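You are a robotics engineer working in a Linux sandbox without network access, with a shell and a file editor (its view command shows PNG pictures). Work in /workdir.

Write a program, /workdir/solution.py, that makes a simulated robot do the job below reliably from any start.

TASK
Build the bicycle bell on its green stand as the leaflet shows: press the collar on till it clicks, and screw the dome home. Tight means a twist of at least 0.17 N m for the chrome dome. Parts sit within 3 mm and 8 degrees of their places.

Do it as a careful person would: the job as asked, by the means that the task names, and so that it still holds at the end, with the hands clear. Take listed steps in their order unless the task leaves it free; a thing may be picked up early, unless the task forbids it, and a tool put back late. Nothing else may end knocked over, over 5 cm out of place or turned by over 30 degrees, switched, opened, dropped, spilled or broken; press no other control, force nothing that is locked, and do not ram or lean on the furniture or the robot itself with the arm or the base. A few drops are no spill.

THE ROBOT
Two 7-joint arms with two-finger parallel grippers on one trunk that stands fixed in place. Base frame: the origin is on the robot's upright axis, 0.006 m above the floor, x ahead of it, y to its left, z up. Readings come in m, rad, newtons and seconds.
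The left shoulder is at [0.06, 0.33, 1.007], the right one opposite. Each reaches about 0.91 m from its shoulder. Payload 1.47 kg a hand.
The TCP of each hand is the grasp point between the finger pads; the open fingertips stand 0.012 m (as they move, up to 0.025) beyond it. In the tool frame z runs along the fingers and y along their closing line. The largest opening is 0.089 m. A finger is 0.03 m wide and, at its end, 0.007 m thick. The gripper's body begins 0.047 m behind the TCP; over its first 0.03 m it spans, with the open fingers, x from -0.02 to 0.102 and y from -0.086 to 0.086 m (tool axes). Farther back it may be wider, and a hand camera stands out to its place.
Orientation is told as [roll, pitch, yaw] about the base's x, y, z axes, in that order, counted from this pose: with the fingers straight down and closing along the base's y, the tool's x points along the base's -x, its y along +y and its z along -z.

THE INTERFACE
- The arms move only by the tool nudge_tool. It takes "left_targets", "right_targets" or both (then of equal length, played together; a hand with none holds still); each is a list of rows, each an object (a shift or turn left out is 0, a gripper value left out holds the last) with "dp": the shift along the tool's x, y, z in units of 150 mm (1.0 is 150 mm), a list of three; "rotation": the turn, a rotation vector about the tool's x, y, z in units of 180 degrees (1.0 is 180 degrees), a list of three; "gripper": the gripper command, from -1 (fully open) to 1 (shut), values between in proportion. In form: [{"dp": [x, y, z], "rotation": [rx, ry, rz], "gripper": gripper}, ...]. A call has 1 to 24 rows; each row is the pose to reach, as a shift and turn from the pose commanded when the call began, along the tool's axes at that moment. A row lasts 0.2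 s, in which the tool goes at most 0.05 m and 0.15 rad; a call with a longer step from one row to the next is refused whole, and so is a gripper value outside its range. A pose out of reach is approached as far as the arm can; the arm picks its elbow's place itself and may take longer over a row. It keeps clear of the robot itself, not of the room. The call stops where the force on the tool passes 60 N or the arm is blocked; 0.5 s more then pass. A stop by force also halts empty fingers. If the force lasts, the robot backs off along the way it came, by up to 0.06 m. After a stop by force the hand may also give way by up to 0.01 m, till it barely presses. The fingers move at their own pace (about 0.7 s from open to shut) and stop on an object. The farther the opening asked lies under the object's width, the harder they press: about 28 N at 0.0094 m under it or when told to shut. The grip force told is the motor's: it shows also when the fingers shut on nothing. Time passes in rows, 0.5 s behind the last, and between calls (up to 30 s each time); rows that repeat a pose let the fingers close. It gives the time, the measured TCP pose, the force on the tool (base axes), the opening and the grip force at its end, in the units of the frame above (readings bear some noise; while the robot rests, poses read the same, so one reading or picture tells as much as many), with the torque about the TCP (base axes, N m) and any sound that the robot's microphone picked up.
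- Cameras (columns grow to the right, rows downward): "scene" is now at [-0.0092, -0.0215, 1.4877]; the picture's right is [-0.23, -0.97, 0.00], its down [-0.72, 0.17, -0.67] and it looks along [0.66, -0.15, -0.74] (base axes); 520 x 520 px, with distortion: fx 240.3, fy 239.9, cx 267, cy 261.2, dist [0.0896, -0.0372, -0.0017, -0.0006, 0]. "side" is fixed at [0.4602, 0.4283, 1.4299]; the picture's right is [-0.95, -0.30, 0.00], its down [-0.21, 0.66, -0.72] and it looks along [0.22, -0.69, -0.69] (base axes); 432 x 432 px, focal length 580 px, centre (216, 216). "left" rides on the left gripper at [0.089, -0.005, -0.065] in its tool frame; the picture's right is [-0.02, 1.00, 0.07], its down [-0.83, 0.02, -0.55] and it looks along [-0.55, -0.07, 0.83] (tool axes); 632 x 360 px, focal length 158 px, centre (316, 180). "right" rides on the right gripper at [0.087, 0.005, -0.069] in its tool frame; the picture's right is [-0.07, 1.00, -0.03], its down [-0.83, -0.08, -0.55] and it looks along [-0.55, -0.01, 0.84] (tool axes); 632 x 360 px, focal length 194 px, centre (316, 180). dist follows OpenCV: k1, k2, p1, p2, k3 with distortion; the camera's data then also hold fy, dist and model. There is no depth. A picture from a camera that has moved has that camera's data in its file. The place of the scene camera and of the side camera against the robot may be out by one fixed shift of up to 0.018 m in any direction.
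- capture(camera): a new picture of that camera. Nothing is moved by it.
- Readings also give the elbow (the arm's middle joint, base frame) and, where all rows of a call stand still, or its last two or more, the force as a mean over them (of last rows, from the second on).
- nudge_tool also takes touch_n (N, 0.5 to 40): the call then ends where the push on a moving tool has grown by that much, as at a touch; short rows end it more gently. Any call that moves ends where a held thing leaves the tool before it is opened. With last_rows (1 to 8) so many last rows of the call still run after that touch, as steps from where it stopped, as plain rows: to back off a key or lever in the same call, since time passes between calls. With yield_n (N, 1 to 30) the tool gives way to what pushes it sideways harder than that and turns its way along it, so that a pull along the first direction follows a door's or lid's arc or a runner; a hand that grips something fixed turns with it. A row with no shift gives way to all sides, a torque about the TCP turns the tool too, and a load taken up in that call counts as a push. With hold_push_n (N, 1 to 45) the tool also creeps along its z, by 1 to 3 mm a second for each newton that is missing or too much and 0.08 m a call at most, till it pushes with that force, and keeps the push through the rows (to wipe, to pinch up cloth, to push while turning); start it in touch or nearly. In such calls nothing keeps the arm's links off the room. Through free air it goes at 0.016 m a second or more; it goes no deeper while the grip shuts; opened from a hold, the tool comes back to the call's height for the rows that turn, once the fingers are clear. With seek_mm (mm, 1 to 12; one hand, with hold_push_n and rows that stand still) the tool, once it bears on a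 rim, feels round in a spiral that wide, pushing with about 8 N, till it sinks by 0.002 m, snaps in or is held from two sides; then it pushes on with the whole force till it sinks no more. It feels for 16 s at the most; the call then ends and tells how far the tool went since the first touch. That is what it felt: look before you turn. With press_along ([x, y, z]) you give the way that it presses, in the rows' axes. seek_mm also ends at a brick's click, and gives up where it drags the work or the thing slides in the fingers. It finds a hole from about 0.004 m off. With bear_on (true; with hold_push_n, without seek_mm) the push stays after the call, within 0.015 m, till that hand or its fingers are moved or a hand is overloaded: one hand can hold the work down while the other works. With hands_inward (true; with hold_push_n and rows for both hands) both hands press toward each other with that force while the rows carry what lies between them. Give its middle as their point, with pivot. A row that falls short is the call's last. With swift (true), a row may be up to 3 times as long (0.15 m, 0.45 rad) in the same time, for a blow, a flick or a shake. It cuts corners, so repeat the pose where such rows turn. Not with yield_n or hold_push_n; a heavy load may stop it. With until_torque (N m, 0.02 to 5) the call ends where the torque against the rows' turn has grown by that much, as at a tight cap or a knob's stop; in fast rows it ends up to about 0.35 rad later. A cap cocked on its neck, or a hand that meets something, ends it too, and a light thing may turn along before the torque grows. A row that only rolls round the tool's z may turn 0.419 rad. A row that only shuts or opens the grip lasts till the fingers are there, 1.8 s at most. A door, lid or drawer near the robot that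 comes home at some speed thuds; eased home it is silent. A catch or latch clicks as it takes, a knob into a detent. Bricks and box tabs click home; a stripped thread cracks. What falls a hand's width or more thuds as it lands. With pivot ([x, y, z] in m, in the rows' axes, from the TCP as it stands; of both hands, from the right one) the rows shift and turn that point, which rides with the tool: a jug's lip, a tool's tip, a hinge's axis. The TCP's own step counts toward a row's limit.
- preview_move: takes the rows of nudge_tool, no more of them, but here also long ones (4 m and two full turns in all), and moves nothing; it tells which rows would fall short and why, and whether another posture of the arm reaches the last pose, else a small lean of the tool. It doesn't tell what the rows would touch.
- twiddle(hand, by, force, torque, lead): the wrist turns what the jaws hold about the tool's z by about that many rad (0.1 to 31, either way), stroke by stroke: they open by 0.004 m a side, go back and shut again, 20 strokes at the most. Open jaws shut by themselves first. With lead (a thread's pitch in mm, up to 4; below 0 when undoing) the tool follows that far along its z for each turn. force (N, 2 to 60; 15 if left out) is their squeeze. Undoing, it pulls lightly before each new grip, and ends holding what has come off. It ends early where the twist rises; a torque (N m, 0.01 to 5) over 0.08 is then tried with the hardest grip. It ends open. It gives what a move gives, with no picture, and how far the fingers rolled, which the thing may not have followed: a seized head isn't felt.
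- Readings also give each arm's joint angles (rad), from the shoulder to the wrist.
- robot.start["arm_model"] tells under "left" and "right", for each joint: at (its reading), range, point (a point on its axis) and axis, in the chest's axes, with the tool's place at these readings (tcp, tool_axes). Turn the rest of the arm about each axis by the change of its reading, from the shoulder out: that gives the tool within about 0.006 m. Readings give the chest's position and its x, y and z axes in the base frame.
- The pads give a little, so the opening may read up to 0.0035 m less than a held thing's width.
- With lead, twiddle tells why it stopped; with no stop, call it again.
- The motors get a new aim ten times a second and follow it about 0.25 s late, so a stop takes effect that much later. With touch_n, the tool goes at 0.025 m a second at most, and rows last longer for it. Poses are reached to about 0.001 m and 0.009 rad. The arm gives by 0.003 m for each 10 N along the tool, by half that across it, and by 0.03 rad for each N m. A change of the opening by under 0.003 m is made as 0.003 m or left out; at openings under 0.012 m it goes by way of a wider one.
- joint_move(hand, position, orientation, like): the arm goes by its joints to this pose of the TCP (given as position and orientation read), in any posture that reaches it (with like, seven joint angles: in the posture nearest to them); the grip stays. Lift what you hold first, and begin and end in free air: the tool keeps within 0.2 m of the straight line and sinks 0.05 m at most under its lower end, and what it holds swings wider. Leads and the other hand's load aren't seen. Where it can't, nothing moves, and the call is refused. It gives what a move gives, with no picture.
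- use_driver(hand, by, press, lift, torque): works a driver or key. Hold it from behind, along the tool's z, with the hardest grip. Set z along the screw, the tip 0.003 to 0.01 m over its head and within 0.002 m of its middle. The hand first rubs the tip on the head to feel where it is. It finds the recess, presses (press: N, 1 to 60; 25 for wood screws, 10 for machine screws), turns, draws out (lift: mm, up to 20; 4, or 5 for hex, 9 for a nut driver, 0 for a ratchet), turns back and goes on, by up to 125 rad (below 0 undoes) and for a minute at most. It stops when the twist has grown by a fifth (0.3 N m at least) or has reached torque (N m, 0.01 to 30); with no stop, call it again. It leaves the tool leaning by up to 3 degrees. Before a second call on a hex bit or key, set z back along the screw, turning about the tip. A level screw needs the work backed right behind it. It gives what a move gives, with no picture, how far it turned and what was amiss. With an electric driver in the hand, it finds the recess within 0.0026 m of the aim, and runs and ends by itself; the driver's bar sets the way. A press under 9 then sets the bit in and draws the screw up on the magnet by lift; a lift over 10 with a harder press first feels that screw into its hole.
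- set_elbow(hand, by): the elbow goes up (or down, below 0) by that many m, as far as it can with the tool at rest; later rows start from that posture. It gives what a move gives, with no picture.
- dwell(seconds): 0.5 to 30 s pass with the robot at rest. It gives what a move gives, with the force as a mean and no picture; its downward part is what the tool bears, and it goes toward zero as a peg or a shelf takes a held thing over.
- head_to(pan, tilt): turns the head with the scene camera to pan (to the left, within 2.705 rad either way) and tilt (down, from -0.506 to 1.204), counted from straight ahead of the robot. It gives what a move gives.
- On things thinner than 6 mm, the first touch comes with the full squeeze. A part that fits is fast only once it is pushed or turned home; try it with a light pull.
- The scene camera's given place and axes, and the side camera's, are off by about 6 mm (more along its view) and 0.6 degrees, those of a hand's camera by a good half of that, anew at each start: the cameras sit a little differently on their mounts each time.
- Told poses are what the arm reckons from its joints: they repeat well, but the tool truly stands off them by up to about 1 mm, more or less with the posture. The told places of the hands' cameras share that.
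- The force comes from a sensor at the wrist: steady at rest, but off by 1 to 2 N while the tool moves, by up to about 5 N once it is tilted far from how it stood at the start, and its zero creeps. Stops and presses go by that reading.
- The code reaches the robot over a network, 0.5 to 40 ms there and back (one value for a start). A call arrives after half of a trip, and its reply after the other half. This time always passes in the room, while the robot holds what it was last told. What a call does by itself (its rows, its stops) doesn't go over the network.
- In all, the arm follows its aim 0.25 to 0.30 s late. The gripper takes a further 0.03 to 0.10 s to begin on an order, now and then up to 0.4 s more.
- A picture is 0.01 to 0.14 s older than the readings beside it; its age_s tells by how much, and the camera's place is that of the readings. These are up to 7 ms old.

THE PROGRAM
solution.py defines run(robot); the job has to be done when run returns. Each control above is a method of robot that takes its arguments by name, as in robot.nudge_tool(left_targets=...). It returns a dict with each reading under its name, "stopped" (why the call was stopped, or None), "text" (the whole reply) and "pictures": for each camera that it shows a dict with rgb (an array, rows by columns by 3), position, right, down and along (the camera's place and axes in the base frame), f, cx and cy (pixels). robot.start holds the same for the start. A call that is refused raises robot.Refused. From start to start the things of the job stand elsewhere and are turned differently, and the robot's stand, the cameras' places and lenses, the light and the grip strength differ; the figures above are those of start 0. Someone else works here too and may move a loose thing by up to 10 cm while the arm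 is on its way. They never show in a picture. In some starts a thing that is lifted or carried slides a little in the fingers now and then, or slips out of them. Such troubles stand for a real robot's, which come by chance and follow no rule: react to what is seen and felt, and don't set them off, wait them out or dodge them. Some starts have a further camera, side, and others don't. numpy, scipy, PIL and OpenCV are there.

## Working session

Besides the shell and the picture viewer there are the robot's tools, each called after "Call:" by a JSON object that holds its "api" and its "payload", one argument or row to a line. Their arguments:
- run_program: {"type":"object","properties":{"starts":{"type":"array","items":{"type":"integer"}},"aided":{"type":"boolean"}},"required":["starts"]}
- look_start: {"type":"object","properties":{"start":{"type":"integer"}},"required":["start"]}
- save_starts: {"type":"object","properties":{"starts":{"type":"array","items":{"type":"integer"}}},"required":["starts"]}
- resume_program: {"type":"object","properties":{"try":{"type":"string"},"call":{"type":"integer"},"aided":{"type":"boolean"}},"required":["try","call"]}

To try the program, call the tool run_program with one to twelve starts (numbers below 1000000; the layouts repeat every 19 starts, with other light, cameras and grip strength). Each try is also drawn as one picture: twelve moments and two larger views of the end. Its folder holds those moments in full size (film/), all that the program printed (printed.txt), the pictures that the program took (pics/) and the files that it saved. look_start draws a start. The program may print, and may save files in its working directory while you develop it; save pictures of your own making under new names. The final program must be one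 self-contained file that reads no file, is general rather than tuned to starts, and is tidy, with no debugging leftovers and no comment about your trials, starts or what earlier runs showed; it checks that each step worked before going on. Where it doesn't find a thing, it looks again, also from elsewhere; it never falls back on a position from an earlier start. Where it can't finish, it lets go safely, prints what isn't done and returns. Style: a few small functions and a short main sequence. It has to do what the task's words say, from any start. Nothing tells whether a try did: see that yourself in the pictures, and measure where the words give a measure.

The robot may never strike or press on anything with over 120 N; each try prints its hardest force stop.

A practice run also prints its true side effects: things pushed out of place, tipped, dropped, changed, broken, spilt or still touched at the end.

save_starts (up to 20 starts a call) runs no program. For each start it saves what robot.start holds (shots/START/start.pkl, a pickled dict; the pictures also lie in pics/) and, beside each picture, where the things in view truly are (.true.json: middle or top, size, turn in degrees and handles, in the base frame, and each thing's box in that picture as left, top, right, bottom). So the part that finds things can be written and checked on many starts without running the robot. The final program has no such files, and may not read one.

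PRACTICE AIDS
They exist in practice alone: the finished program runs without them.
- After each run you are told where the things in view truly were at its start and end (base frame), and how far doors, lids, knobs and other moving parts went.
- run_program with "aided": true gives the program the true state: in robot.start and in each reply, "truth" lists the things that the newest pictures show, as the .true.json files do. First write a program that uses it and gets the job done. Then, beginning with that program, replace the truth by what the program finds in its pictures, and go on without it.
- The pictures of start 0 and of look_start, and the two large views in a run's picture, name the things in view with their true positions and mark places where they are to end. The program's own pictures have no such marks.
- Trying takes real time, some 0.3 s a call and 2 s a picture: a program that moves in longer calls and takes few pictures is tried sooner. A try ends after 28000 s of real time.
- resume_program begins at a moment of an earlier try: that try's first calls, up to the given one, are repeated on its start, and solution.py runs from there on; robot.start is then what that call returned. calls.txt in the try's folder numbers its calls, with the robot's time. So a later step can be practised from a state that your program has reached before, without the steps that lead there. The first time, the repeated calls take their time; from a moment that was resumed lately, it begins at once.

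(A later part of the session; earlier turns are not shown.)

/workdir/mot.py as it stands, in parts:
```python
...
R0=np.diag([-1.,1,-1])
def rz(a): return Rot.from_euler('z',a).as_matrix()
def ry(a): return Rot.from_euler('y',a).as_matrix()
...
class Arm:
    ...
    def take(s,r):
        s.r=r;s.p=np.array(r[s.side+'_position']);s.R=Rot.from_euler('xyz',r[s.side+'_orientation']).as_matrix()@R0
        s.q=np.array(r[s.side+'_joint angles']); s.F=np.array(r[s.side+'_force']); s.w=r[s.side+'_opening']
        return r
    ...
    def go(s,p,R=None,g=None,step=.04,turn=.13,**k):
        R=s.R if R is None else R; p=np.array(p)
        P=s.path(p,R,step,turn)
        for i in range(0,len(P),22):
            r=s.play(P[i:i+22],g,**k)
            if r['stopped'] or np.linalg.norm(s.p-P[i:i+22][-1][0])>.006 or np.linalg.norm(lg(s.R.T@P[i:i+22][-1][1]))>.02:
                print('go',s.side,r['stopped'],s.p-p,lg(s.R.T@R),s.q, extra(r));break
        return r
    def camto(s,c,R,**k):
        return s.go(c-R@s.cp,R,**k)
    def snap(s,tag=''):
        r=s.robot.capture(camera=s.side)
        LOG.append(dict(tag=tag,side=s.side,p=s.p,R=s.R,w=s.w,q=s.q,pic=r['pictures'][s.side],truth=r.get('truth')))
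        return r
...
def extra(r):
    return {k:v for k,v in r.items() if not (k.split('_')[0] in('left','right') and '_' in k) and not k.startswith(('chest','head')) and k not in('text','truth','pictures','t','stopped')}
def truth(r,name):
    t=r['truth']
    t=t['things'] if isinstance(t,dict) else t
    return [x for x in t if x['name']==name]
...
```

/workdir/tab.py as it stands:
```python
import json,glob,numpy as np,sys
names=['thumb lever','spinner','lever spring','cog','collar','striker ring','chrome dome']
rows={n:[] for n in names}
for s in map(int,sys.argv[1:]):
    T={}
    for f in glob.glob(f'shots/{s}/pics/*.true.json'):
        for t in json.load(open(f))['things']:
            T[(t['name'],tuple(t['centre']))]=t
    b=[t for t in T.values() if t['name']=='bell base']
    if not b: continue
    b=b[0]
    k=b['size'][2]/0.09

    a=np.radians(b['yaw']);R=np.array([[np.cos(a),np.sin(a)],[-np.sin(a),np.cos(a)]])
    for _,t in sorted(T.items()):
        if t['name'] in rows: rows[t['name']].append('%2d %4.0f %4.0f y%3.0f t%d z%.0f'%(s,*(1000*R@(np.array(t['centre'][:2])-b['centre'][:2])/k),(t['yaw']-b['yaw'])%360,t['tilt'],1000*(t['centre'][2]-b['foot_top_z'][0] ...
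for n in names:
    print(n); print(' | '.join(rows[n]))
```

```bash
cd /workdir; cut -c1-150 runs/003_start0/printed.txt | head -8; cat > ut.py <<'E'
import pickle,numpy as np,cv2,glob
np.set_printoptions(precision=4,suppress=True,linewidth=160)
def load(n,f='log.pkl'):
    return pickle.load(open(sorted(glob.glob(f'runs/{int(n):03d}_*'))[0]+'/'+f,'rb'))
def grid(ims,n,fn='v/a.png'):
    ims=[np.ascontiguousarray(i) for i in ims]
    while len(ims)%n: ims.append(ims[0]*0)
    cv2.imwrite(fn, np.vstack([np.hstack(ims[i:i+n]) for i in range(0,len(ims),n)])[:,:,::-1])
def proj(pic,P):
    d=(np.asarray(P)-pic['position'])@np.array([pic['right'],pic['down'],pic['along']]).T
    return np.stack([pic['cx']+pic['f']*d[...,0]/d[...,2]-.5,pic['cy']+pic['f']*d[...,1]/d[...,2]-.5],-1)
def zoom(pic,P,half,n=400,up=(0,0,1)):
    P=np.asarray(P,float);z=P-pic['position'];z/=np.linalg.norm(z)
    x=np.cross(z,up)
    if np.linalg.norm(x)<.2: x=np.cross(z,pic['down'])
    x/=np.linalg.norm(x);y=np.cross(z,x)
    g=np.linspace(-half,half,n)
    uv=proj(pic,P+g[None,:,None]*x+g[:,None,None]*y).astype(np.float32)
    return cv2.remap(pic['rgb'],uv[...,0],uv[...,1],cv2.INTER_CUBIC)
def label(im,t):
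    im=np.ascontiguousarray(im);cv2.putText(im,str(t),(3,14),0,.5,(255,255,0),1);return im
E
python3 -c "
from ut import *
L=load(3)
grid([r['pic']['rgb'] for r in L if r['tag']=='leaf'],3)
"
```

```text
go right None [-0.0345 -0.0222  0.0132] [-0.0065  0.128   0.0028] [ 3.063 -1.412 -1.536  1.086 -1.955  1.41   1.112] {'right hand out of reach, approa
go right None [-0.0009 -0.0048  0.0033] [-0.0019  0.039   0.005 ] [ 3.058 -1.494 -1.573  0.902 -1.485  1.587  2.463] {'right hand out of reach, approa
go right None [-0.0099  0.0011  0.007 ] [-0.0021  0.073  -0.0018] [ 3.068 -1.503 -1.553  0.661 -1.59   1.578 -2.464] {'right hand out of reach, approa
go right None [-0.0009 -0.0017 -0.0645] [ 0.0018  0.009  -0.003 ] [ 3.065 -1.454 -1.543  0.663 -1.573  1.618 -2.463] {'right hand out of reach, approa
go right None [-0.0134 -0.0042 -0.0044] [ 0.0012 -0.344  -0.003 ] [ 3.061 -1.492 -1.625  1.267 -1.396  1.607  0.934] {'right hand out of reach, approa
go right None [ 0.0003 -0.0013 -0.1002] [ 0.0001 -0.001   0.001 ] [ 3.061 -1.443 -1.597  1.26  -1.36   1.649  0.93 ] {'right hand out of reach, approa
go right None [-0.0578 -0.1007 -0.0813] [0.0786 0.0828 1.4799] [ 3.065 -1.443 -1.597  1.257 -1.356  1.648  0.946] {'right hand out of reach, approache
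go right None [-0.0567 -0.1012  0.0335] [0.0785 0.0841 1.4629] [ 3.065 -1.443 -1.599  1.253 -1.356  1.646  0.962] {'right hand out of reach, approache
```

View /workdir/v/a.png

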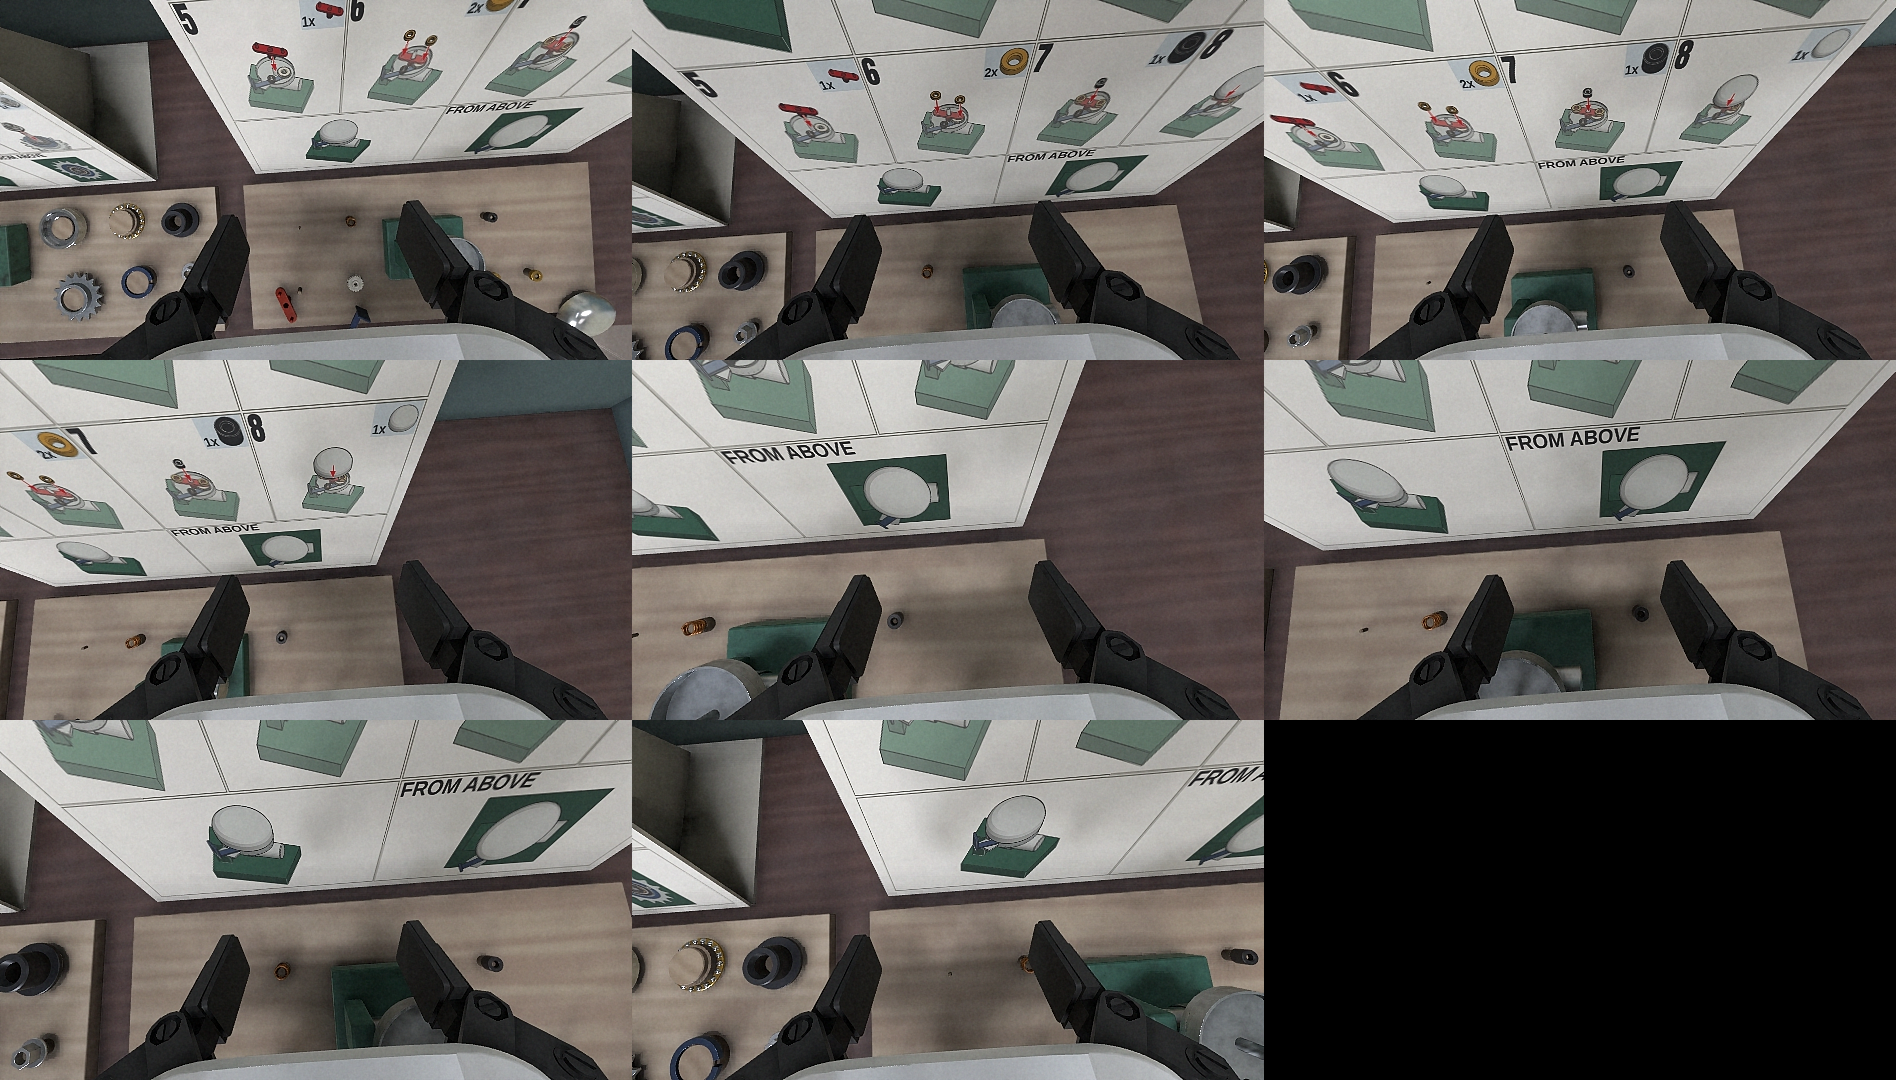

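```bash
cd /workdir; python3 -c "
from ut import *
from mot import *
L=[r['pic'] for r in load(3) if r['tag']=='leaf']
c=np.array([.687,-.121,.747]);B=rz(np.radians(-5))
def tri(obs):
    A=0;b=0
    for i,u,v in obs:
        p=L[i];d=np.array(p['along'])+(u-316)/p['f']*np.array(p['right'])+(v-180)/p['f']*np.array(p['down']);d/=np.linalg.norm(d)
        M=np.eye(3)-np.outer(d,d);A=A+M;b=b+M@p['position']
    return B.T@(np.linalg.solve(A,b)-c)
print(tri([(1,1187-632,44),(2,1653-1264,57),(3,229,430-360)]))
print(tri([(1,1013-632,62),(2,1482-1264,73),(3,55,444-360)]))
print(tri([(3,378,563-360),(4,1023-632,525-360)]))
print(tri([(6,160,901-720),(7,889-632,895-720),(0,258,173)]))
"

```

```text
[ 0.2049 -0.1002  0.1514]
[0.2033 0.0054 0.1517]
[ 0.1149 -0.2295 -0.0131]
[ 0.1146  0.211  -0.0042]
```

```bash
cd /workdir; cat >> mot.py <<'E'
def flip(a,p,yaw):
    r=a.robot.joint_move(hand=a.side,position=list(p),orientation=[0,0,yaw],like=[0,.2,0,1.5,0,1.3,0])
    a.take(r);print('flip',a.side,a.q,r[a.side+'_elbow'],r['t'],r['stopped'],extra(r))
E
cat > x1.py <<'E'
def main(robot):
    a=Arm(robot,'right'); l=Arm(robot,'left')
    b=truth(robot.start,'bell base')[0]
    c=np.array(b['centre']);c[2]=b['foot_top_z'][0]
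    B=rz(np.radians(b['yaw']+90))
    flip(l,[.42,.45,1.1],-1.57); flip(a,[.45,-.33,1.1],1.57)
    def shot(cam,R,tag='',**k):
        r=a.camto(c+B@np.array(cam),B@R@R0,**k)
        if tag: a.snap(tag); print(tag,a.q)
    shot([0,0.,.3],rz(-3.14))
    n=np.array([-.88,0,.475]);u=np.array([.475,0,.88]);o=np.array([.204,0,.1515])
    for y in (.15,.045,-.06,-.165): shot(o+.025*u+.05*n+[0,y,0],ry(-.72)@rz(-3.14),'leaf')
    for y in (-.165,-.06,.045,.15): shot(o-.06*u+.055*n+[0,y,0],ry(-.75)@rz(-3.14),'leaf') if abs(y)>.1 else shot(o-.04*u+.05*n+[0,y,0],ry(-.72)@rz(-3.14),'leaf'); a.go(a.p+B@u*.05); a.go(a.p+B@[0,.105,0]) if y<.1 else 0
    shot([0,0.,.3],rz(-3.14))
    for yaw in (-4.7,-3.9,-3.14,-2.3,-1.57,-.8):
        shot(rz(yaw)@[-.035,0,.18],rz(yaw)@ry(-.2))
        shot(rz(yaw)@[-.035,0,.125],rz(yaw)@ry(.1),'base')
        shot(rz(yaw)@[-.0,0,.125],rz(yaw)@ry(.2),'basetop')
        shot(rz(yaw)@[-.035,0,.18],rz(yaw)@ry(-.2))
    for n in ('thumb lever','spinner','cog','lever spring','collar','striker ring','chrome dome'):
        t=truth(robot.start,n)[0]
        p=B.T@(np.array(t['centre'])-c)
        yaws={'thumb lever':(-1.9,-3.4),'spinner':(-2.8,-4.3),'cog':(-3.14,),'lever spring':(-4.2,),'collar':(-2.,),'striker ring':(-3.14,),'chrome dome':(-3.14,)}[n]
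        for yaw in yaws:
            a.go([a.p[0],a.p[1],c[2]+.16])
            shot(p+rz(yaw)@[-.0,0,.2],rz(yaw))
            shot(p+rz(yaw)@[-.01,0,.085],rz(yaw),n)
            shot(p+rz(yaw)@[-.035,0,.04],rz(yaw)@ry(-.5),n)
    a.go([a.p[0],a.p[1],c[2]+.16])
E
cat mot.py x1.py > solution.py
```

```text
(no output)
```

Call:
{"api": "run_program", "payload": {
  "starts": [0],
  "aided": true
}}

```text
start 0: the program ran to its end; ended at 146 s after 118 calls; force stops 0; side effects: none; picture: runs/004_start0/film.png
truly, at the start (base frame, m): thumb lever middle [0.591, -0.018, 0.758], turned 111.0 degrees; lever spring middle [0.734, -0.034, 0.758], turned -95.0 degrees; cog middle [0.654, -0.027, 0.758], turned 144.0 degrees; spinner middle [0.64, 0.067, 0.758], turned -164.0 degrees; striker ring middle [0.632, -0.208, 0.758], turned -77.0 degrees; striker ring middle [0.627, -0.261, 0.758], turned 83.0 degrees; collar middle [0.712, -0.215, 0.757], turned -95.0 degrees; chrome dome middle [0.56, -0.324, 0.755], turned -153.0 degrees; black lock nut middle [0.641, 0.195, 0.754], turned -95.0 degrees; bell base middle [0.687, -0.121, 0.795], turned -95.0 degrees; lock washer middle [0.637, 0.25, 0.755], turned -95.0 degrees; bicycle bell board middle [0.683, -0.121, 0.747], turned -95.0 degrees
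truly, at the end (base frame, m): thumb lever middle [0.591, -0.018, 0.758], turned 111.0 degrees; lever spring middle [0.734, -0.034, 0.758], turned -95.0 degrees; cog middle [0.654, -0.027, 0.758], turned 144.0 degrees; spinner middle [0.64, 0.067, 0.758], turned -164.0 degrees; striker ring middle [0.632, -0.208, 0.758], turned -77.0 degrees; striker ring middle [0.627, -0.261, 0.758], turned 83.0 degrees; collar middle [0.712, -0.215, 0.757], turned -95.0 degrees; chrome dome middle [0.56, -0.324, 0.755], turned -153.0 degrees; bell base middle [0.687, -0.121, 0.795], turned -95.0 degrees; bicycle bell board middle [0.683, -0.121, 0.747], turned -95.0 degrees; planet gear middle [0.675, 0.544, 0.754], turned -95.0 degrees; hub sprocket middle [0.688, 0.354, 0.755], turned -95.0 degrees; leaflet middle [0.904, -0.145, 0.872], turned -95.0 degrees
shoulder); short by 0.011 m and 0.105 rad)', "right joints allow a turn about the tool's z of": [1.745, -4.363]}
spinner [-2.32  -1.408  2.054  0.365  1.1    1.698  1.147]
spinner [-2.162 -1.361  2.044  0.894  1.602  1.445  1.342]
cog [-1.751 -1.269  1.84   1.543  1.251  1.328  0.012]
cog [-2.365 -1.365  2.058  0.705  1.183  1.909  0.257]
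go right None [-0.0001 -0.0033 -0.0214] [-0.0073  0.003  -0.0079] [-2.538 -1.288  2.061  0.387  1.216  2.119  0.419] {'right hand out of reach, approached as far as the arm can': 'row 4 (row 4: the arm is stretched; short by 0.021 m and 0.0 rad)', "right joints allow a turn about the tool's z of": [2.618, -3.491]}
go right None [-0.1099 -0.0572 -0.0032] [0.2356 0.3781 0.9033] [-2.525 -1.286  2.042  0.389  1.218  2.059  0.55 ] {'right hand out of reach, approached as far as the arm can': 'row 2 (row 2: joint 3 at its end (1 is at the shoulder); short by 0.007 m and 0.052 rad)', "right joints allow a turn about the tool's z of": [2.443, -3.665]}
go right None [-0.08   -0.0333  0.0755] [0.1828 0.2318 0.6247] [-2.541 -1.332  2.206  0.342  1.038  1.855  0.866] {'right hand out of reach, approached as far as the arm can': 'row 4 (row 4: joint 3 at its end (1 is at the shoulder); short by 0.009 m and 0.052 rad)', "right joints allow a turn about the tool's z of": [2.269, -4.014]}
lever spring [-2.541 -1.332  2.206  0.342  1.038  1.855  0.866]
go right None [-0.053  -0.0197  0.0433] [ 0.1769 -0.1746  0.3541] [-2.58  -1.367  2.265  0.377  1.124  1.714  1.044] {'right hand out of reach, approached as far as the arm can': 'row 4 (row 4: joint 3 at its end (1 is at the shoulder); short by 0.015 m and 0.087 rad)', "right joints allow a turn about the tool's z of": [1.92, -4.189]}
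lever spring [-2.58  -1.367  2.265  0.377  1.124  1.714  1.044]
go right None [-0.0028 -0.0013 -0.0368] [-0.0094 -0.002   0.0019] [-2.578 -1.265  2.372  0.415  1.002  1.742  1.058] {'right hand out of reach, approached as far as the arm can': 'row 2 (row 2: joint 3 at its end (1 is at the shoulder); short by 0.01 m and 0.0 rad)', "right joints allow a turn about the tool's z of": [1.92, -4.189]}
collar [-2.44  -0.923  2.314  1.555  0.77   1.016 -1.405]
collar [-2.459 -1.232  2.206  1.038  0.461  1.463 -1.089]
striker ring [-1.88  -0.857  2.028  1.995  0.974  0.962 -0.279]
striker ring [-2.321 -1.044  2.194  1.4    0.796  1.639 -0.15 ]
chrome dome [-1.918 -0.571  1.997  2.356  0.831  0.717 -0.463]
chrome dome [-2.295 -0.82   2.159  1.857  0.639  1.405 -0.368]
```

```bash
cd /workdir; sed 's/{.*as far as the arm can.://' runs/004_start0/printed.txt | cut -c1-190 | head -34; python3 -c "
from ut import *
from mot import *
L=load(4)
c=np.array([.687,-.121,.747]);B=rz(np.radians(-5))
n=np.array([-.88,0,.475]);u=np.array([.475,0,.88]);o=np.array([.204,0,.1515])
grid([r['pic']['rgb'][:260,100:560] for r in L if r['tag']=='leaf'],4)
"
```

```text
flip left [-0.939 -0.38   0.49   1.984  0.178  1.497  1.08 ] [0.0409, 0.2621, 1.2959] 4.7 None {}
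flip right [-1.257 -0.595  0.904  1.937  0.459  1.595  1.138] [0.0571, -0.1859, 1.2681] 9.6 None {}
go right None [-0.0178 -0.0087  0.0086] [-0.0036  0.039   0.0051] [-2.536 -1.435  2.538  0.41   0.209  0.782  0.654]  'row 8 (row 8: the arm is stretched; short by 0.021 m and 0.035 rad)', "
leaf [-2.536 -1.435  2.538  0.41   0.209  0.782  0.654]
leaf [-2.386 -1.213  2.41   1.063  0.55   0.412  0.304]
leaf [-2.512 -1.035  2.566  1.335  0.588  0.23   0.033]
leaf [-2.74  -0.901  2.765  1.492  0.651  0.11  -0.278]
leaf [-2.864 -0.935  3.028  1.604  0.915 -0.171 -0.625]
leaf [-2.429 -1.091  2.564  1.442  0.892  0.106 -0.197]
leaf [-2.26  -1.29   2.337  1.203  0.817  0.302  0.166]
go right None [-0.0016 -0.0196  0.0001] [-0.0007 -0.002  -0.006 ] [-2.524 -1.555  2.138  0.346  0.634  0.763  0.609]  'row 3 (row 3: the arm is stretched; short by 0.02 m and 0.0 rad)', "rig
leaf [-2.255 -1.531  2.149  0.794  0.721  0.501  0.555]
base [-2.271 -1.278  2.051  0.948  0.944  1.388  1.714]
basetop [-2.403 -1.403  2.049  0.565  0.881  1.531  1.897]
base [-2.058 -1.124  2.075  1.363  0.916  1.157  0.813]
basetop [-1.941 -1.131  2.059  1.445  0.869  1.066  0.89 ]
base [-2.04  -0.955  2.169  1.597  0.873  0.979 -0.031]
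basetop [-1.897 -0.881  2.162  1.819  0.915  0.764 -0.063]
base [-2.243 -0.827  2.365  1.632  0.777  0.909 -0.929]
basetop [-2.217 -0.717  2.384  1.84   0.885  0.738 -1.08 ]
base [-2.47  -0.853  2.529  1.449  0.656  1.014 -1.616]
basetop [-2.541 -0.817  2.567  1.529  0.749  0.969 -1.756]
base [-2.597 -1.03   2.567  1.084  0.611  1.229 -2.29 ]
basetop [-2.735 -1.178  2.548  0.819  0.73   1.4   -2.323]
thumb lever [-1.845 -0.85   2.161  1.84   0.869  0.955 -1.239]
thumb lever [-1.958 -1.14   2.135  1.318  0.548  1.471 -0.937]
thumb lever [-1.599 -1.098  1.948  1.717  1.121  1.168  0.358]
thumb lever [-2.077 -1.126  2.157  1.272  1.115  1.681  0.37 ]
spinner [-1.806 -1.127  2.08   1.415  1.014  1.194 -0.11 ]
go right None [-0.0013 -0.0005 -0.0011] [ 0.001  -0.127   0.0021] [-2.396 -1.428  2.225  0.374  0.981  1.852  0.199]  'row 4 (row 4: the arm is stretched; short by 0.002 m and 0.122 rad)', "
spinner [-2.396 -1.428  2.225  0.374  0.981  1.852  0.199]
go right None [-0.0024 -0.0012 -0.0861] [0.002 0.    0.   ] [-2.409 -1.365  2.251  0.353  0.941  1.915  0.216]  'row 2 (row 2: joint 3 at its end (1 is at the shoulder); short by 0.022 m and
go right None [-0.0425 -0.0749 -0.0508] [0.224  0.1654 1.0958] [-2.335 -1.403  1.754  0.363  1.396  1.922  0.602]  'row 5 (row 5: joint 5 at its end (1 is at the shoulder); short by 0.011 m 
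go right None [-0.0271 -0.0373  0.0343] [0.1377 0.0543 0.6002] [-2.32  -1.408  2.054  0.365  1.1    1.698  1.147]  'row 6 (row 6: joint 3 at its end (1 is at the shoulder); short by 0.011 m 
```

View /workdir/v/a.png

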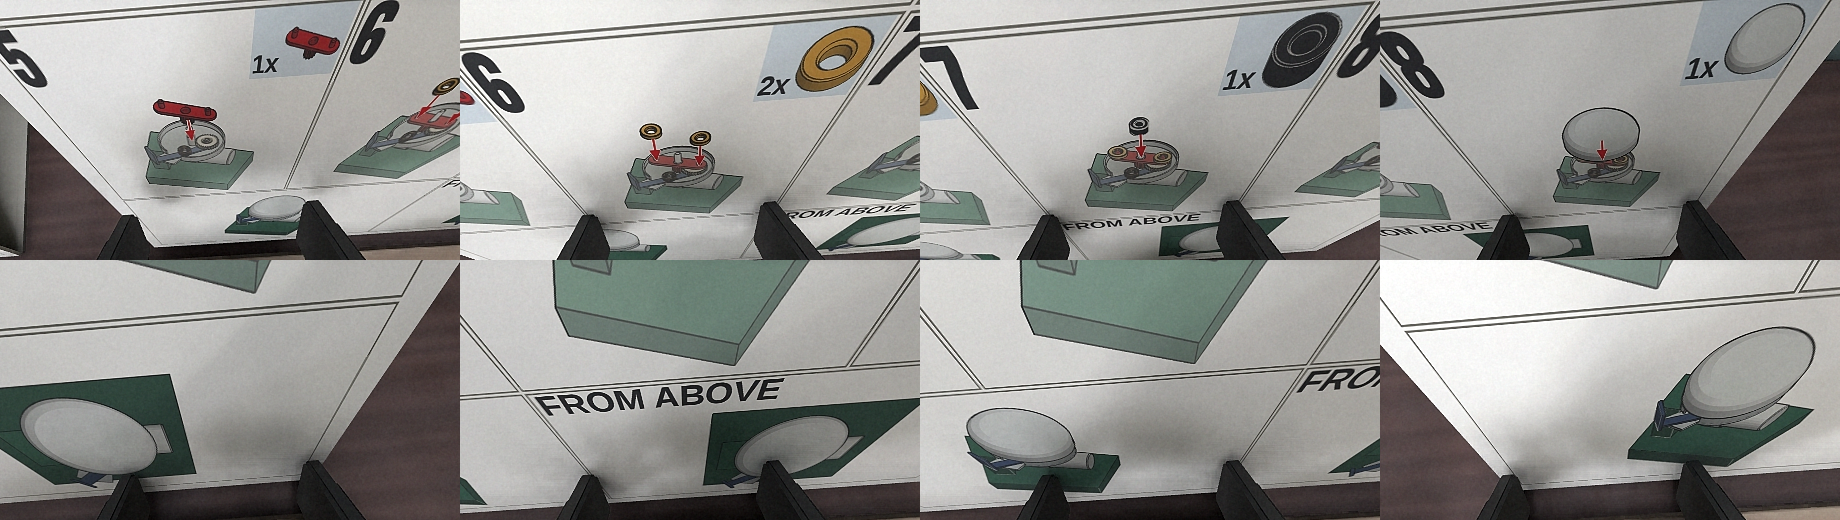

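```bash
cd /workdir; python3 -c "
from ut import *
from mot import *
L=load(4)
c=np.array([.687,-.121,.747]);B=rz(np.radians(-5))
ims=[zoom(r['pic'],c+[0,0,.073],.04,450,up=(0,0,1) if r['tag']=='base' else B[:,0]) for r in L if r['tag'] in('base',)]
ims+=[zoom(r['pic'],c+[0,0,.073],.04,450,up=B[:,0]) for r in L if r['tag'] in('basetop',)][1:3]
grid(ims,4)
ims=[]
for r in L:
    t=[t for t in r['truth'] if t['name']==r['tag']]
    if t: ims.append(zoom(r['pic'],t[0]['centre'],max(t[0]['size'])*.75,400))
grid(ims[:8]+ims[8:10]+ims[12:],4,'v/b.png')
"
```

```text
(no output)
```

View /workdir/v/a.png

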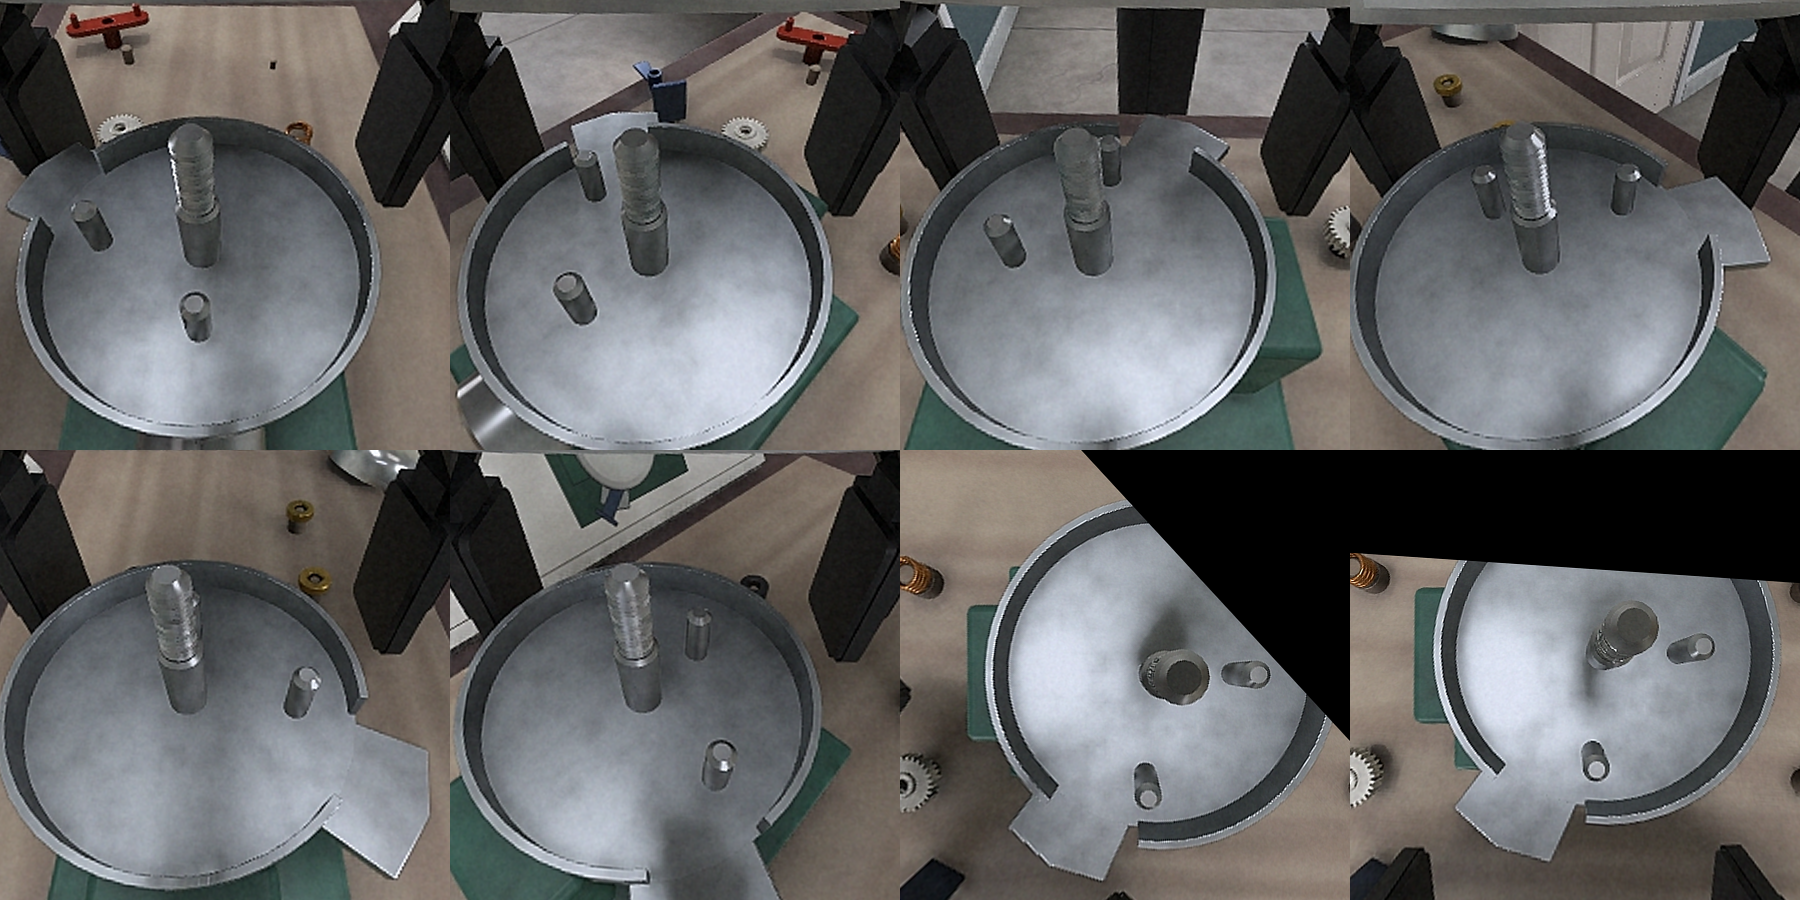

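View /workdir/v/b.png

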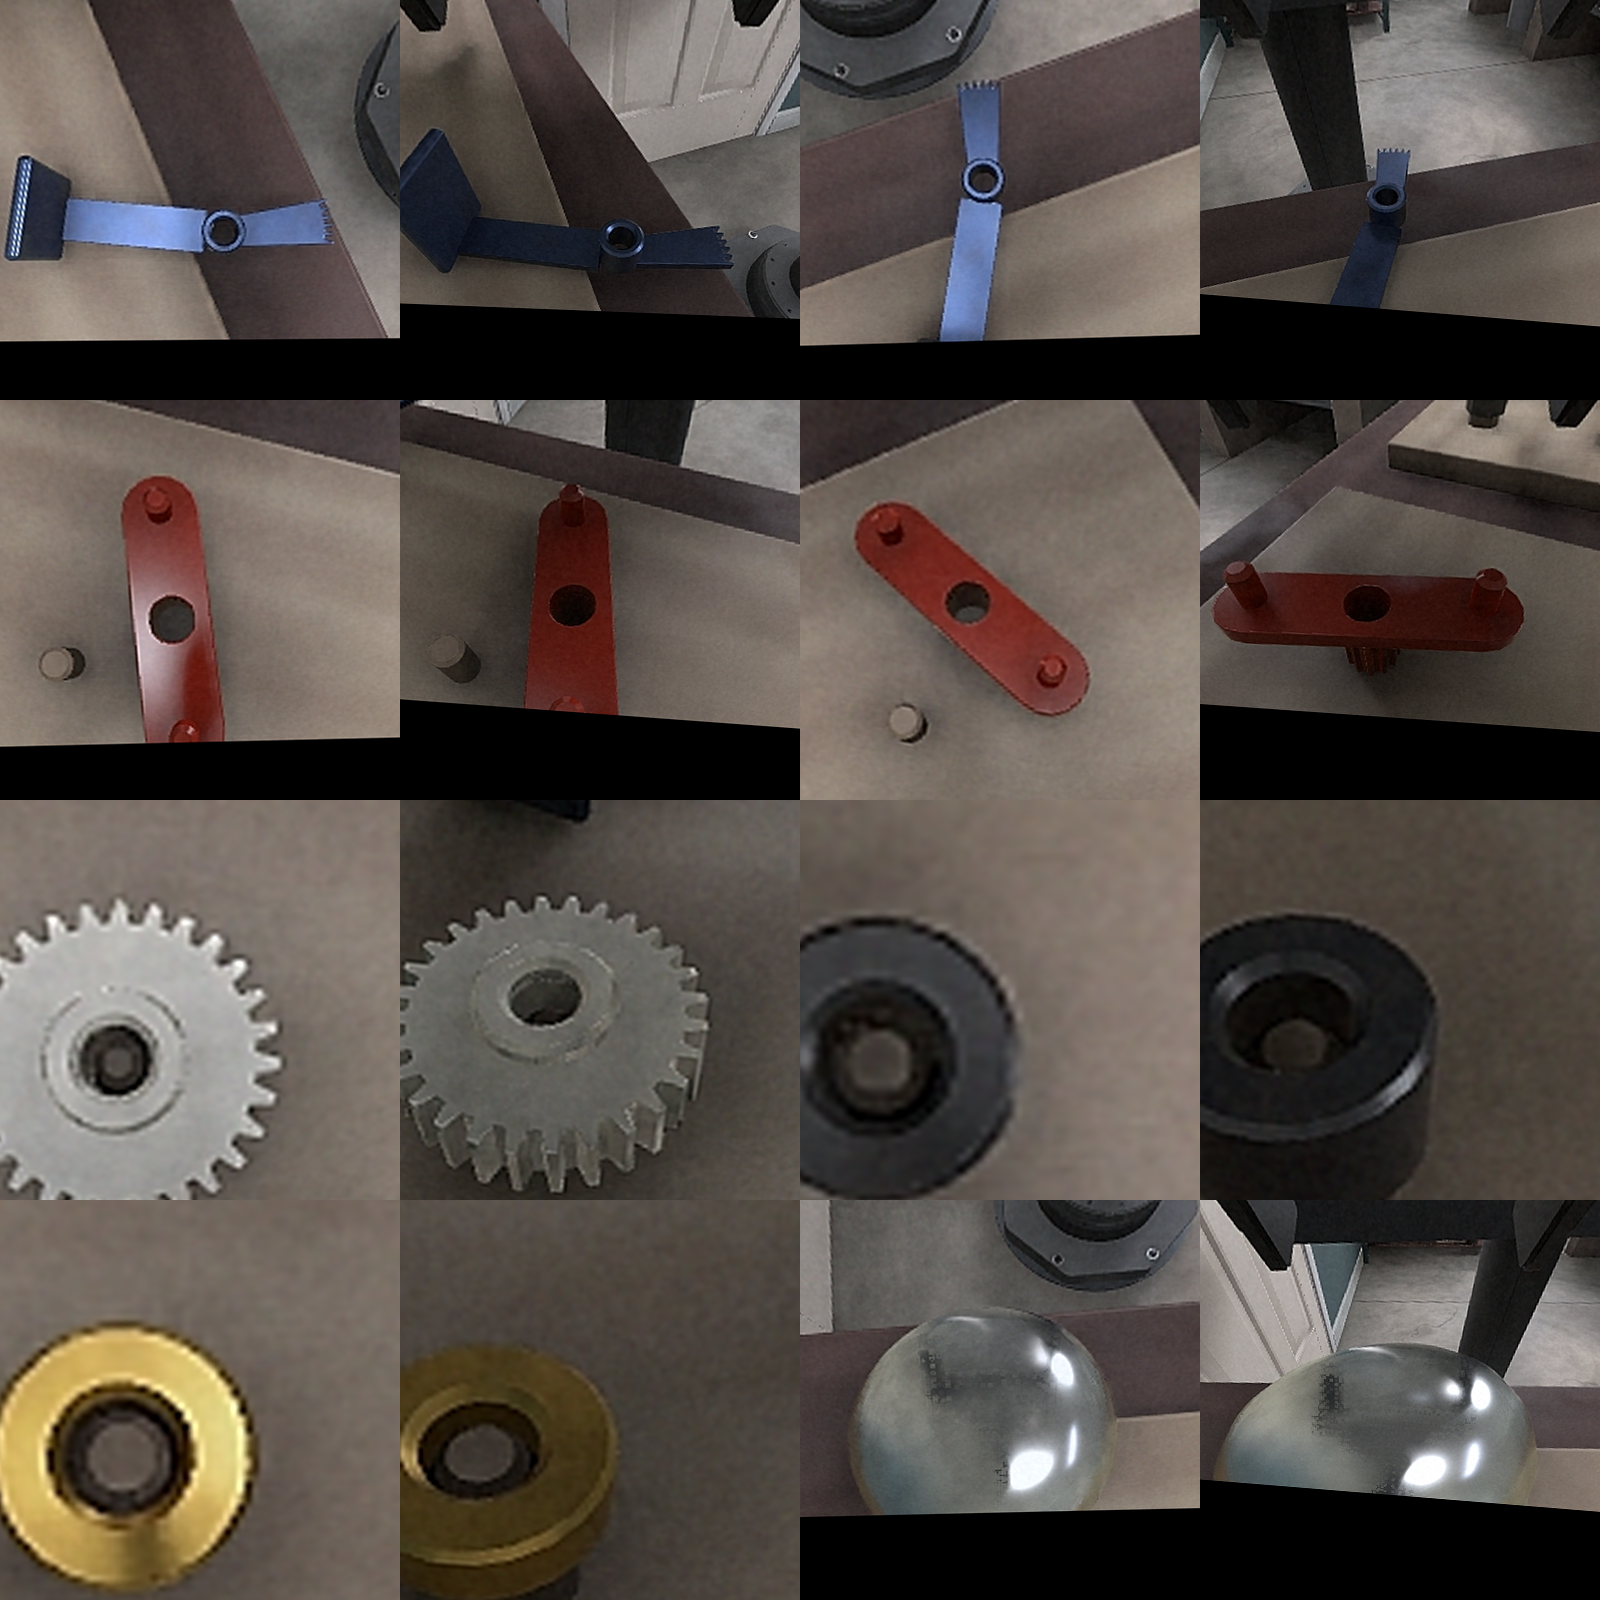

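Call:
{"api": "save_starts", "payload": {
  "starts": [19,20,21,22,23,24,25,26,27,28,29,30,31,32,33,34,35,36,37,53]
}}

```text
shots/19: start.pkl, pics/000_scene.true.json, pics/000_right.true.json, pics/000_left.true.json, pics/000_side.true.json
shots/20: start.pkl, pics/000_scene.true.json, pics/000_right.true.json, pics/000_left.true.json, pics/000_side.true.json
shots/21: start.pkl, pics/000_scene.true.json, pics/000_right.true.json, pics/000_left.true.json, pics/000_side.true.json
shots/22: start.pkl, pics/000_scene.true.json, pics/000_right.true.json, pics/000_left.true.json, pics/000_side.true.json
shots/23: start.pkl, pics/000_scene.true.json, pics/000_right.true.json, pics/000_left.true.json, pics/000_side.true.json
shots/24: start.pkl, pics/000_scene.true.json, pics/000_right.true.json, pics/000_left.true.json, pics/000_side.true.json
shots/25: start.pkl, pics/000_scene.true.json, pics/000_right.true.json, pics/000_left.true.json, pics/000_side.true.json
shots/26: start.pkl, pics/000_scene.true.json, pics/000_right.true.json, pics/000_left.true.json, pics/000_side.true.json
shots/27: start.pkl, pics/000_scene.true.json, pics/000_right.true.json, pics/000_left.true.json, pics/000_side.true.json
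shots/28: start.pkl, pics/000_scene.true.json, pics/000_right.true.json, pics/000_left.true.json, pics/000_side.true.json
shots/29: start.pkl, pics/000_scene.true.json, pics/000_right.true.json, pics/000_left.true.json, pics/000_side.true.json
shots/30: start.pkl, pics/000_scene.true.json, pics/000_right.true.json, pics/000_left.true.json, pics/000_side.true.json
shots/31: start.pkl, pics/000_scene.true.json, pics/000_right.true.json, pics/000_left.true.json, pics/000_side.true.json
shots/32: start.pkl, pics/000_scene.true.json, pics/000_right.true.json, pics/000_left.true.json, pics/000_side.true.json
shots/33: start.pkl, pics/000_scene.true.json, pics/000_right.true.json, pics/000_left.true.json, pics/000_side.true.json
shots/34: start.pkl, pics/000_scene.true.json, pics/000_right.true.json, pics/000_left.true.json, pics/000_side.true.json
shots/35: start.pkl, pics/000_scene.true.json, pics/000_right.true.json, pics/000_left.true.json, pics/000_side.true.json
shots/36: start.pkl, pics/000_scene.true.json, pics/000_right.true.json, pics/000_left.true.json, pics/000_side.true.json
shots/37: start.pkl, pics/000_scene.true.json, pics/000_right.true.json, pics/000_left.true.json, pics/000_side.true.json
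shots/53: start.pkl, pics/000_scene.true.json, pics/000_right.true.json, pics/000_left.true.json, pics/000_side.true.json
```

```bash
cd /workdir; python3 tab.py $(seq 19 37) 53 | grep -A1 -E "lever|spinner|dome|collar"; python3 -c "
import pickle,json,glob
for s in list(range(19,38))+[53]:
    d=pickle.load(open(f'shots/{s}/start.pkl','rb'))
    b=[t for f in glob.glob(f'shots/{s}/pics/*.true.json') for t in json.load(open(f))['things'] if t['name']=='bell base']
    print(s,list(d['pictures']),d['left_position'],d['right_position'],b and (b[0]['centre'],b[0]['size'][2],b[0]['yaw']))
"
```

```text
thumb lever
20  -71  -99 y 58 t90 z1 | 21 -268  -66 y283 t0 z-2 | 23 -204   36 y210 t0 z10 | 24 -240    4 y 87 t22 z5 | 25   36  -97 y 46 t90 z1 | 26 -171   56 y315 t0 z11 | 27  -47  -78 y302 t0 z11 | 29  141  -85 y 16 t0 z10 | 30 -153  -70 y143 t0 z11 | 31 -194 -132 y336 t0 z-2 | 32 -209  -66 y216 t0 z10 | 33 -210   40 y340 t0 z10 | 34  -33  -92 y238 t0 z11 | 35  -25  -98 y 36 t90 z1 | 36   59  -98 y261 t0 z11 | 37 -206  -48 y347 t0 z10 | 53  -33  -92 y238 t0 z11
spinner
20   35 -119 y350 t0 z-2 | 21 -188   48 y307 t0 z10 | 23   -0  -73 y252 t0 z10 | 24 -200   47 y139 t0 z11 | 25  -33   87 y335 t0 z11 | 26 -131  -22 y328 t0 z11 | 27 -125   23 y142 t0 z10 | 29   52  -91 y 53 t0 z10 | 30 -233  -64 y331 t40 z-2 | 31  141 -129 y167 t0 z-2 | 32  -96  -94 y278 t0 z10 | 33 -148   18 y140 t0 z10 | 34  141    0 y194 t0 z11 | 35 -218   25 y200 t0 z11 | 36 -244   -4 y251 t81 z-6 | 37 -218 -131 y336 t0 z-2 | 53  141    0 y194 t0 z11
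lever spring
20  -81   52 y186 t0 z4 | 23  -86   37 y176 t0 z10 | 24  -87   37 y280 t0 z10 | 25  -86   38 y268 t0 z11 | 27  -86   38 y  0 t0 z10 | 29  -86   38 y 11 t0 z10 | 30  -85   37 y  0 t0 z10 | 31  -84   17 y266 t0 z4 | 32  -86   38 y  0 t0 z10 | 33  -85   35 y 98 t0 z9 | 34  -85   37 y  0 t0 z11 | 35  -86   37 y  0 t0 z11 | 36  -85   36 y211 t0 z10 | 37  -86   37 y152 t0 z10 | 53  -85   37 y  0 t0 z11
--
collar
20  109   33 y193 t0 z4 | 23   86   32 y  0 t0 z9 | 24   87   31 y  0 t0 z10 | 25   97   17 y167 t0 z4 | 26   80    3 y 65 t0 z4 | 27   87   32 y  0 t0 z10 | 30   86   31 y  0 t0 z10 | 31   84   16 y235 t0 z4 | 32   86   32 y  0 t0 z9 | 33   85   31 y  0 t0 z9 | 34   86   31 y  0 t0 z11 | 35   87   31 y  0 t0 z10 | 36   64   42 y243 t0 z3 | 37  101   35 y  9 t0 z4 | 53   86   31 y  0 t0 z11
--
chrome dome
20  251   -9 y182 t12 z5 | 21  172   80 y 58 t0 z11 | 23  201  -68 y249 t0 z11 | 24  220    9 y 59 t0 z11 | 25  184   74 y137 t0 z12 | 26  277   62 y 79 t0 z-1 | 27  255   -3 y347 t0 z-1 | 29  214   19 y 73 t0 z11 | 30  260   52 y 79 t0 z-1 | 31  245  -72 y305 t15 z6 | 32  130   51 y182 t0 z11 | 33  232  -47 y109 t20 z8 | 34  207   34 y  6 t0 z11 | 35  220  -49 y 91 t0 z12 | 36  247   13 y307 t13 z5 | 37  277   28 y 98 t0 z-1 | 53  207   34 y  6 t0 z11
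19 ['scene', 'right', 'left', 'side'] [0.3731, 0.1199, 1.1087] [0.3468, -0.182, 1.1091] []
20 ['scene', 'right', 'left', 'side'] [0.418, 0.1985, 1.0433] [0.4278, -0.1766, 1.0599] ([0.697, -0.024, 0.798], 0.088, -93.0)
21 ['scene', 'right', 'left', 'side'] [0.3905, 0.0376, 1.0719] [0.4317, -0.4031, 1.0507] ([0.637, -0.201, 0.802], 0.082, -98.0)
22 ['scene', 'right', 'left', 'side'] [0.3579, 0.2932, 1.1066] [0.3855, -0.0734, 1.0792] []
23 ['scene', 'right', 'left', 'side'] [0.3985, 0.2352, 1.1083] [0.4557, -0.0798, 1.0446] ([0.712, 0.091, 0.796], 0.096, -77.0)
24 ['scene', 'right', 'left', 'side'] [0.3883, 0.0503, 1.0567] [0.381, -0.2626, 1.1162] ([0.652, -0.168, 0.808], 0.091, -101.0)
25 ['scene', 'right', 'left', 'side'] [0.4194, 0.1955, 1.0812] [0.4353, -0.156, 1.0361] ([0.678, 0.029, 0.786], 0.085, -76.0)
26 ['scene', 'right', 'left', 'side'] [0.4617, 0.0318, 0.9843] [0.4029, -0.3478, 1.0524] ([0.705, -0.223, 0.796], 0.084, -100.0)
27 ['scene', 'right', 'left', 'side'] [0.3668, 0.2821, 1.1092] [0.4552, -0.0836, 1.0108] ([0.645, 0.121, 0.796], 0.093, -75.0)
28 ['scene', 'right', 'left', 'side'] [0.4974, 0.4197, 1.0281] [0.3837, -0.0775, 1.0805] []
29 ['scene', 'right', 'left', 'side'] [0.3911, 0.0271, 1.0714] [0.4203, -0.4269, 1.0844] ([0.635, -0.175, 0.803], 0.096, -104.0)
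30 ['scene', 'right', 'left', 'side'] [0.4449, 0.127, 1.0201] [0.3523, -0.2994, 1.0964] ([0.696, -0.158, 0.801], 0.092, -98.0)
31 ['scene', 'right', 'left', 'side'] [0.4419, 0.1367, 1.0423] [0.5684, -0.3015, 1.0093] ([0.657, -0.083, 0.793], 0.085, -83.0)
32 ['scene', 'right', 'left', 'side'] [0.4624, 0.0278, 1.102] [0.4881, -0.4133, 1.0646] ([0.639, -0.206, 0.803], 0.089, -101.0)
33 ['scene', 'right', 'left', 'side'] [0.3874, 0.0564, 1.1081] [0.4512, -0.2594, 1.0254] ([0.629, -0.137, 0.792], 0.096, -94.0)
34 ['scene', 'right', 'left', 'side'] [0.4481, 0.1152, 1.0159] [0.3901, -0.2495, 1.0547] ([0.703, -0.156, 0.793], 0.094, -94.0)
35 ['scene', 'right', 'left', 'side'] [0.4591, 0.0584, 0.9798] [0.4367, -0.2774, 1.0887] ([0.704, -0.11, 0.792], 0.09, -90.0)
36 ['scene', 'right', 'left', 'side'] [0.3732, 0.118, 1.0981] [0.4857, -0.3606, 1.0052] ([0.643, -0.082, 0.787], 0.085, -89.0)
37 ['scene', 'right', 'left', 'side'] [0.4546, 0.085, 1.0311] [0.3919, -0.2993, 1.0494] ([0.671, -0.127, 0.803], 0.086, -95.0)
53 ['scene', 'right', 'left', 'side'] [0.4602, 0.0495, 1.0042] [0.4909, -0.4096, 1.0122] ([0.703, -0.156, 0.793], 0.094, -94.0)
```

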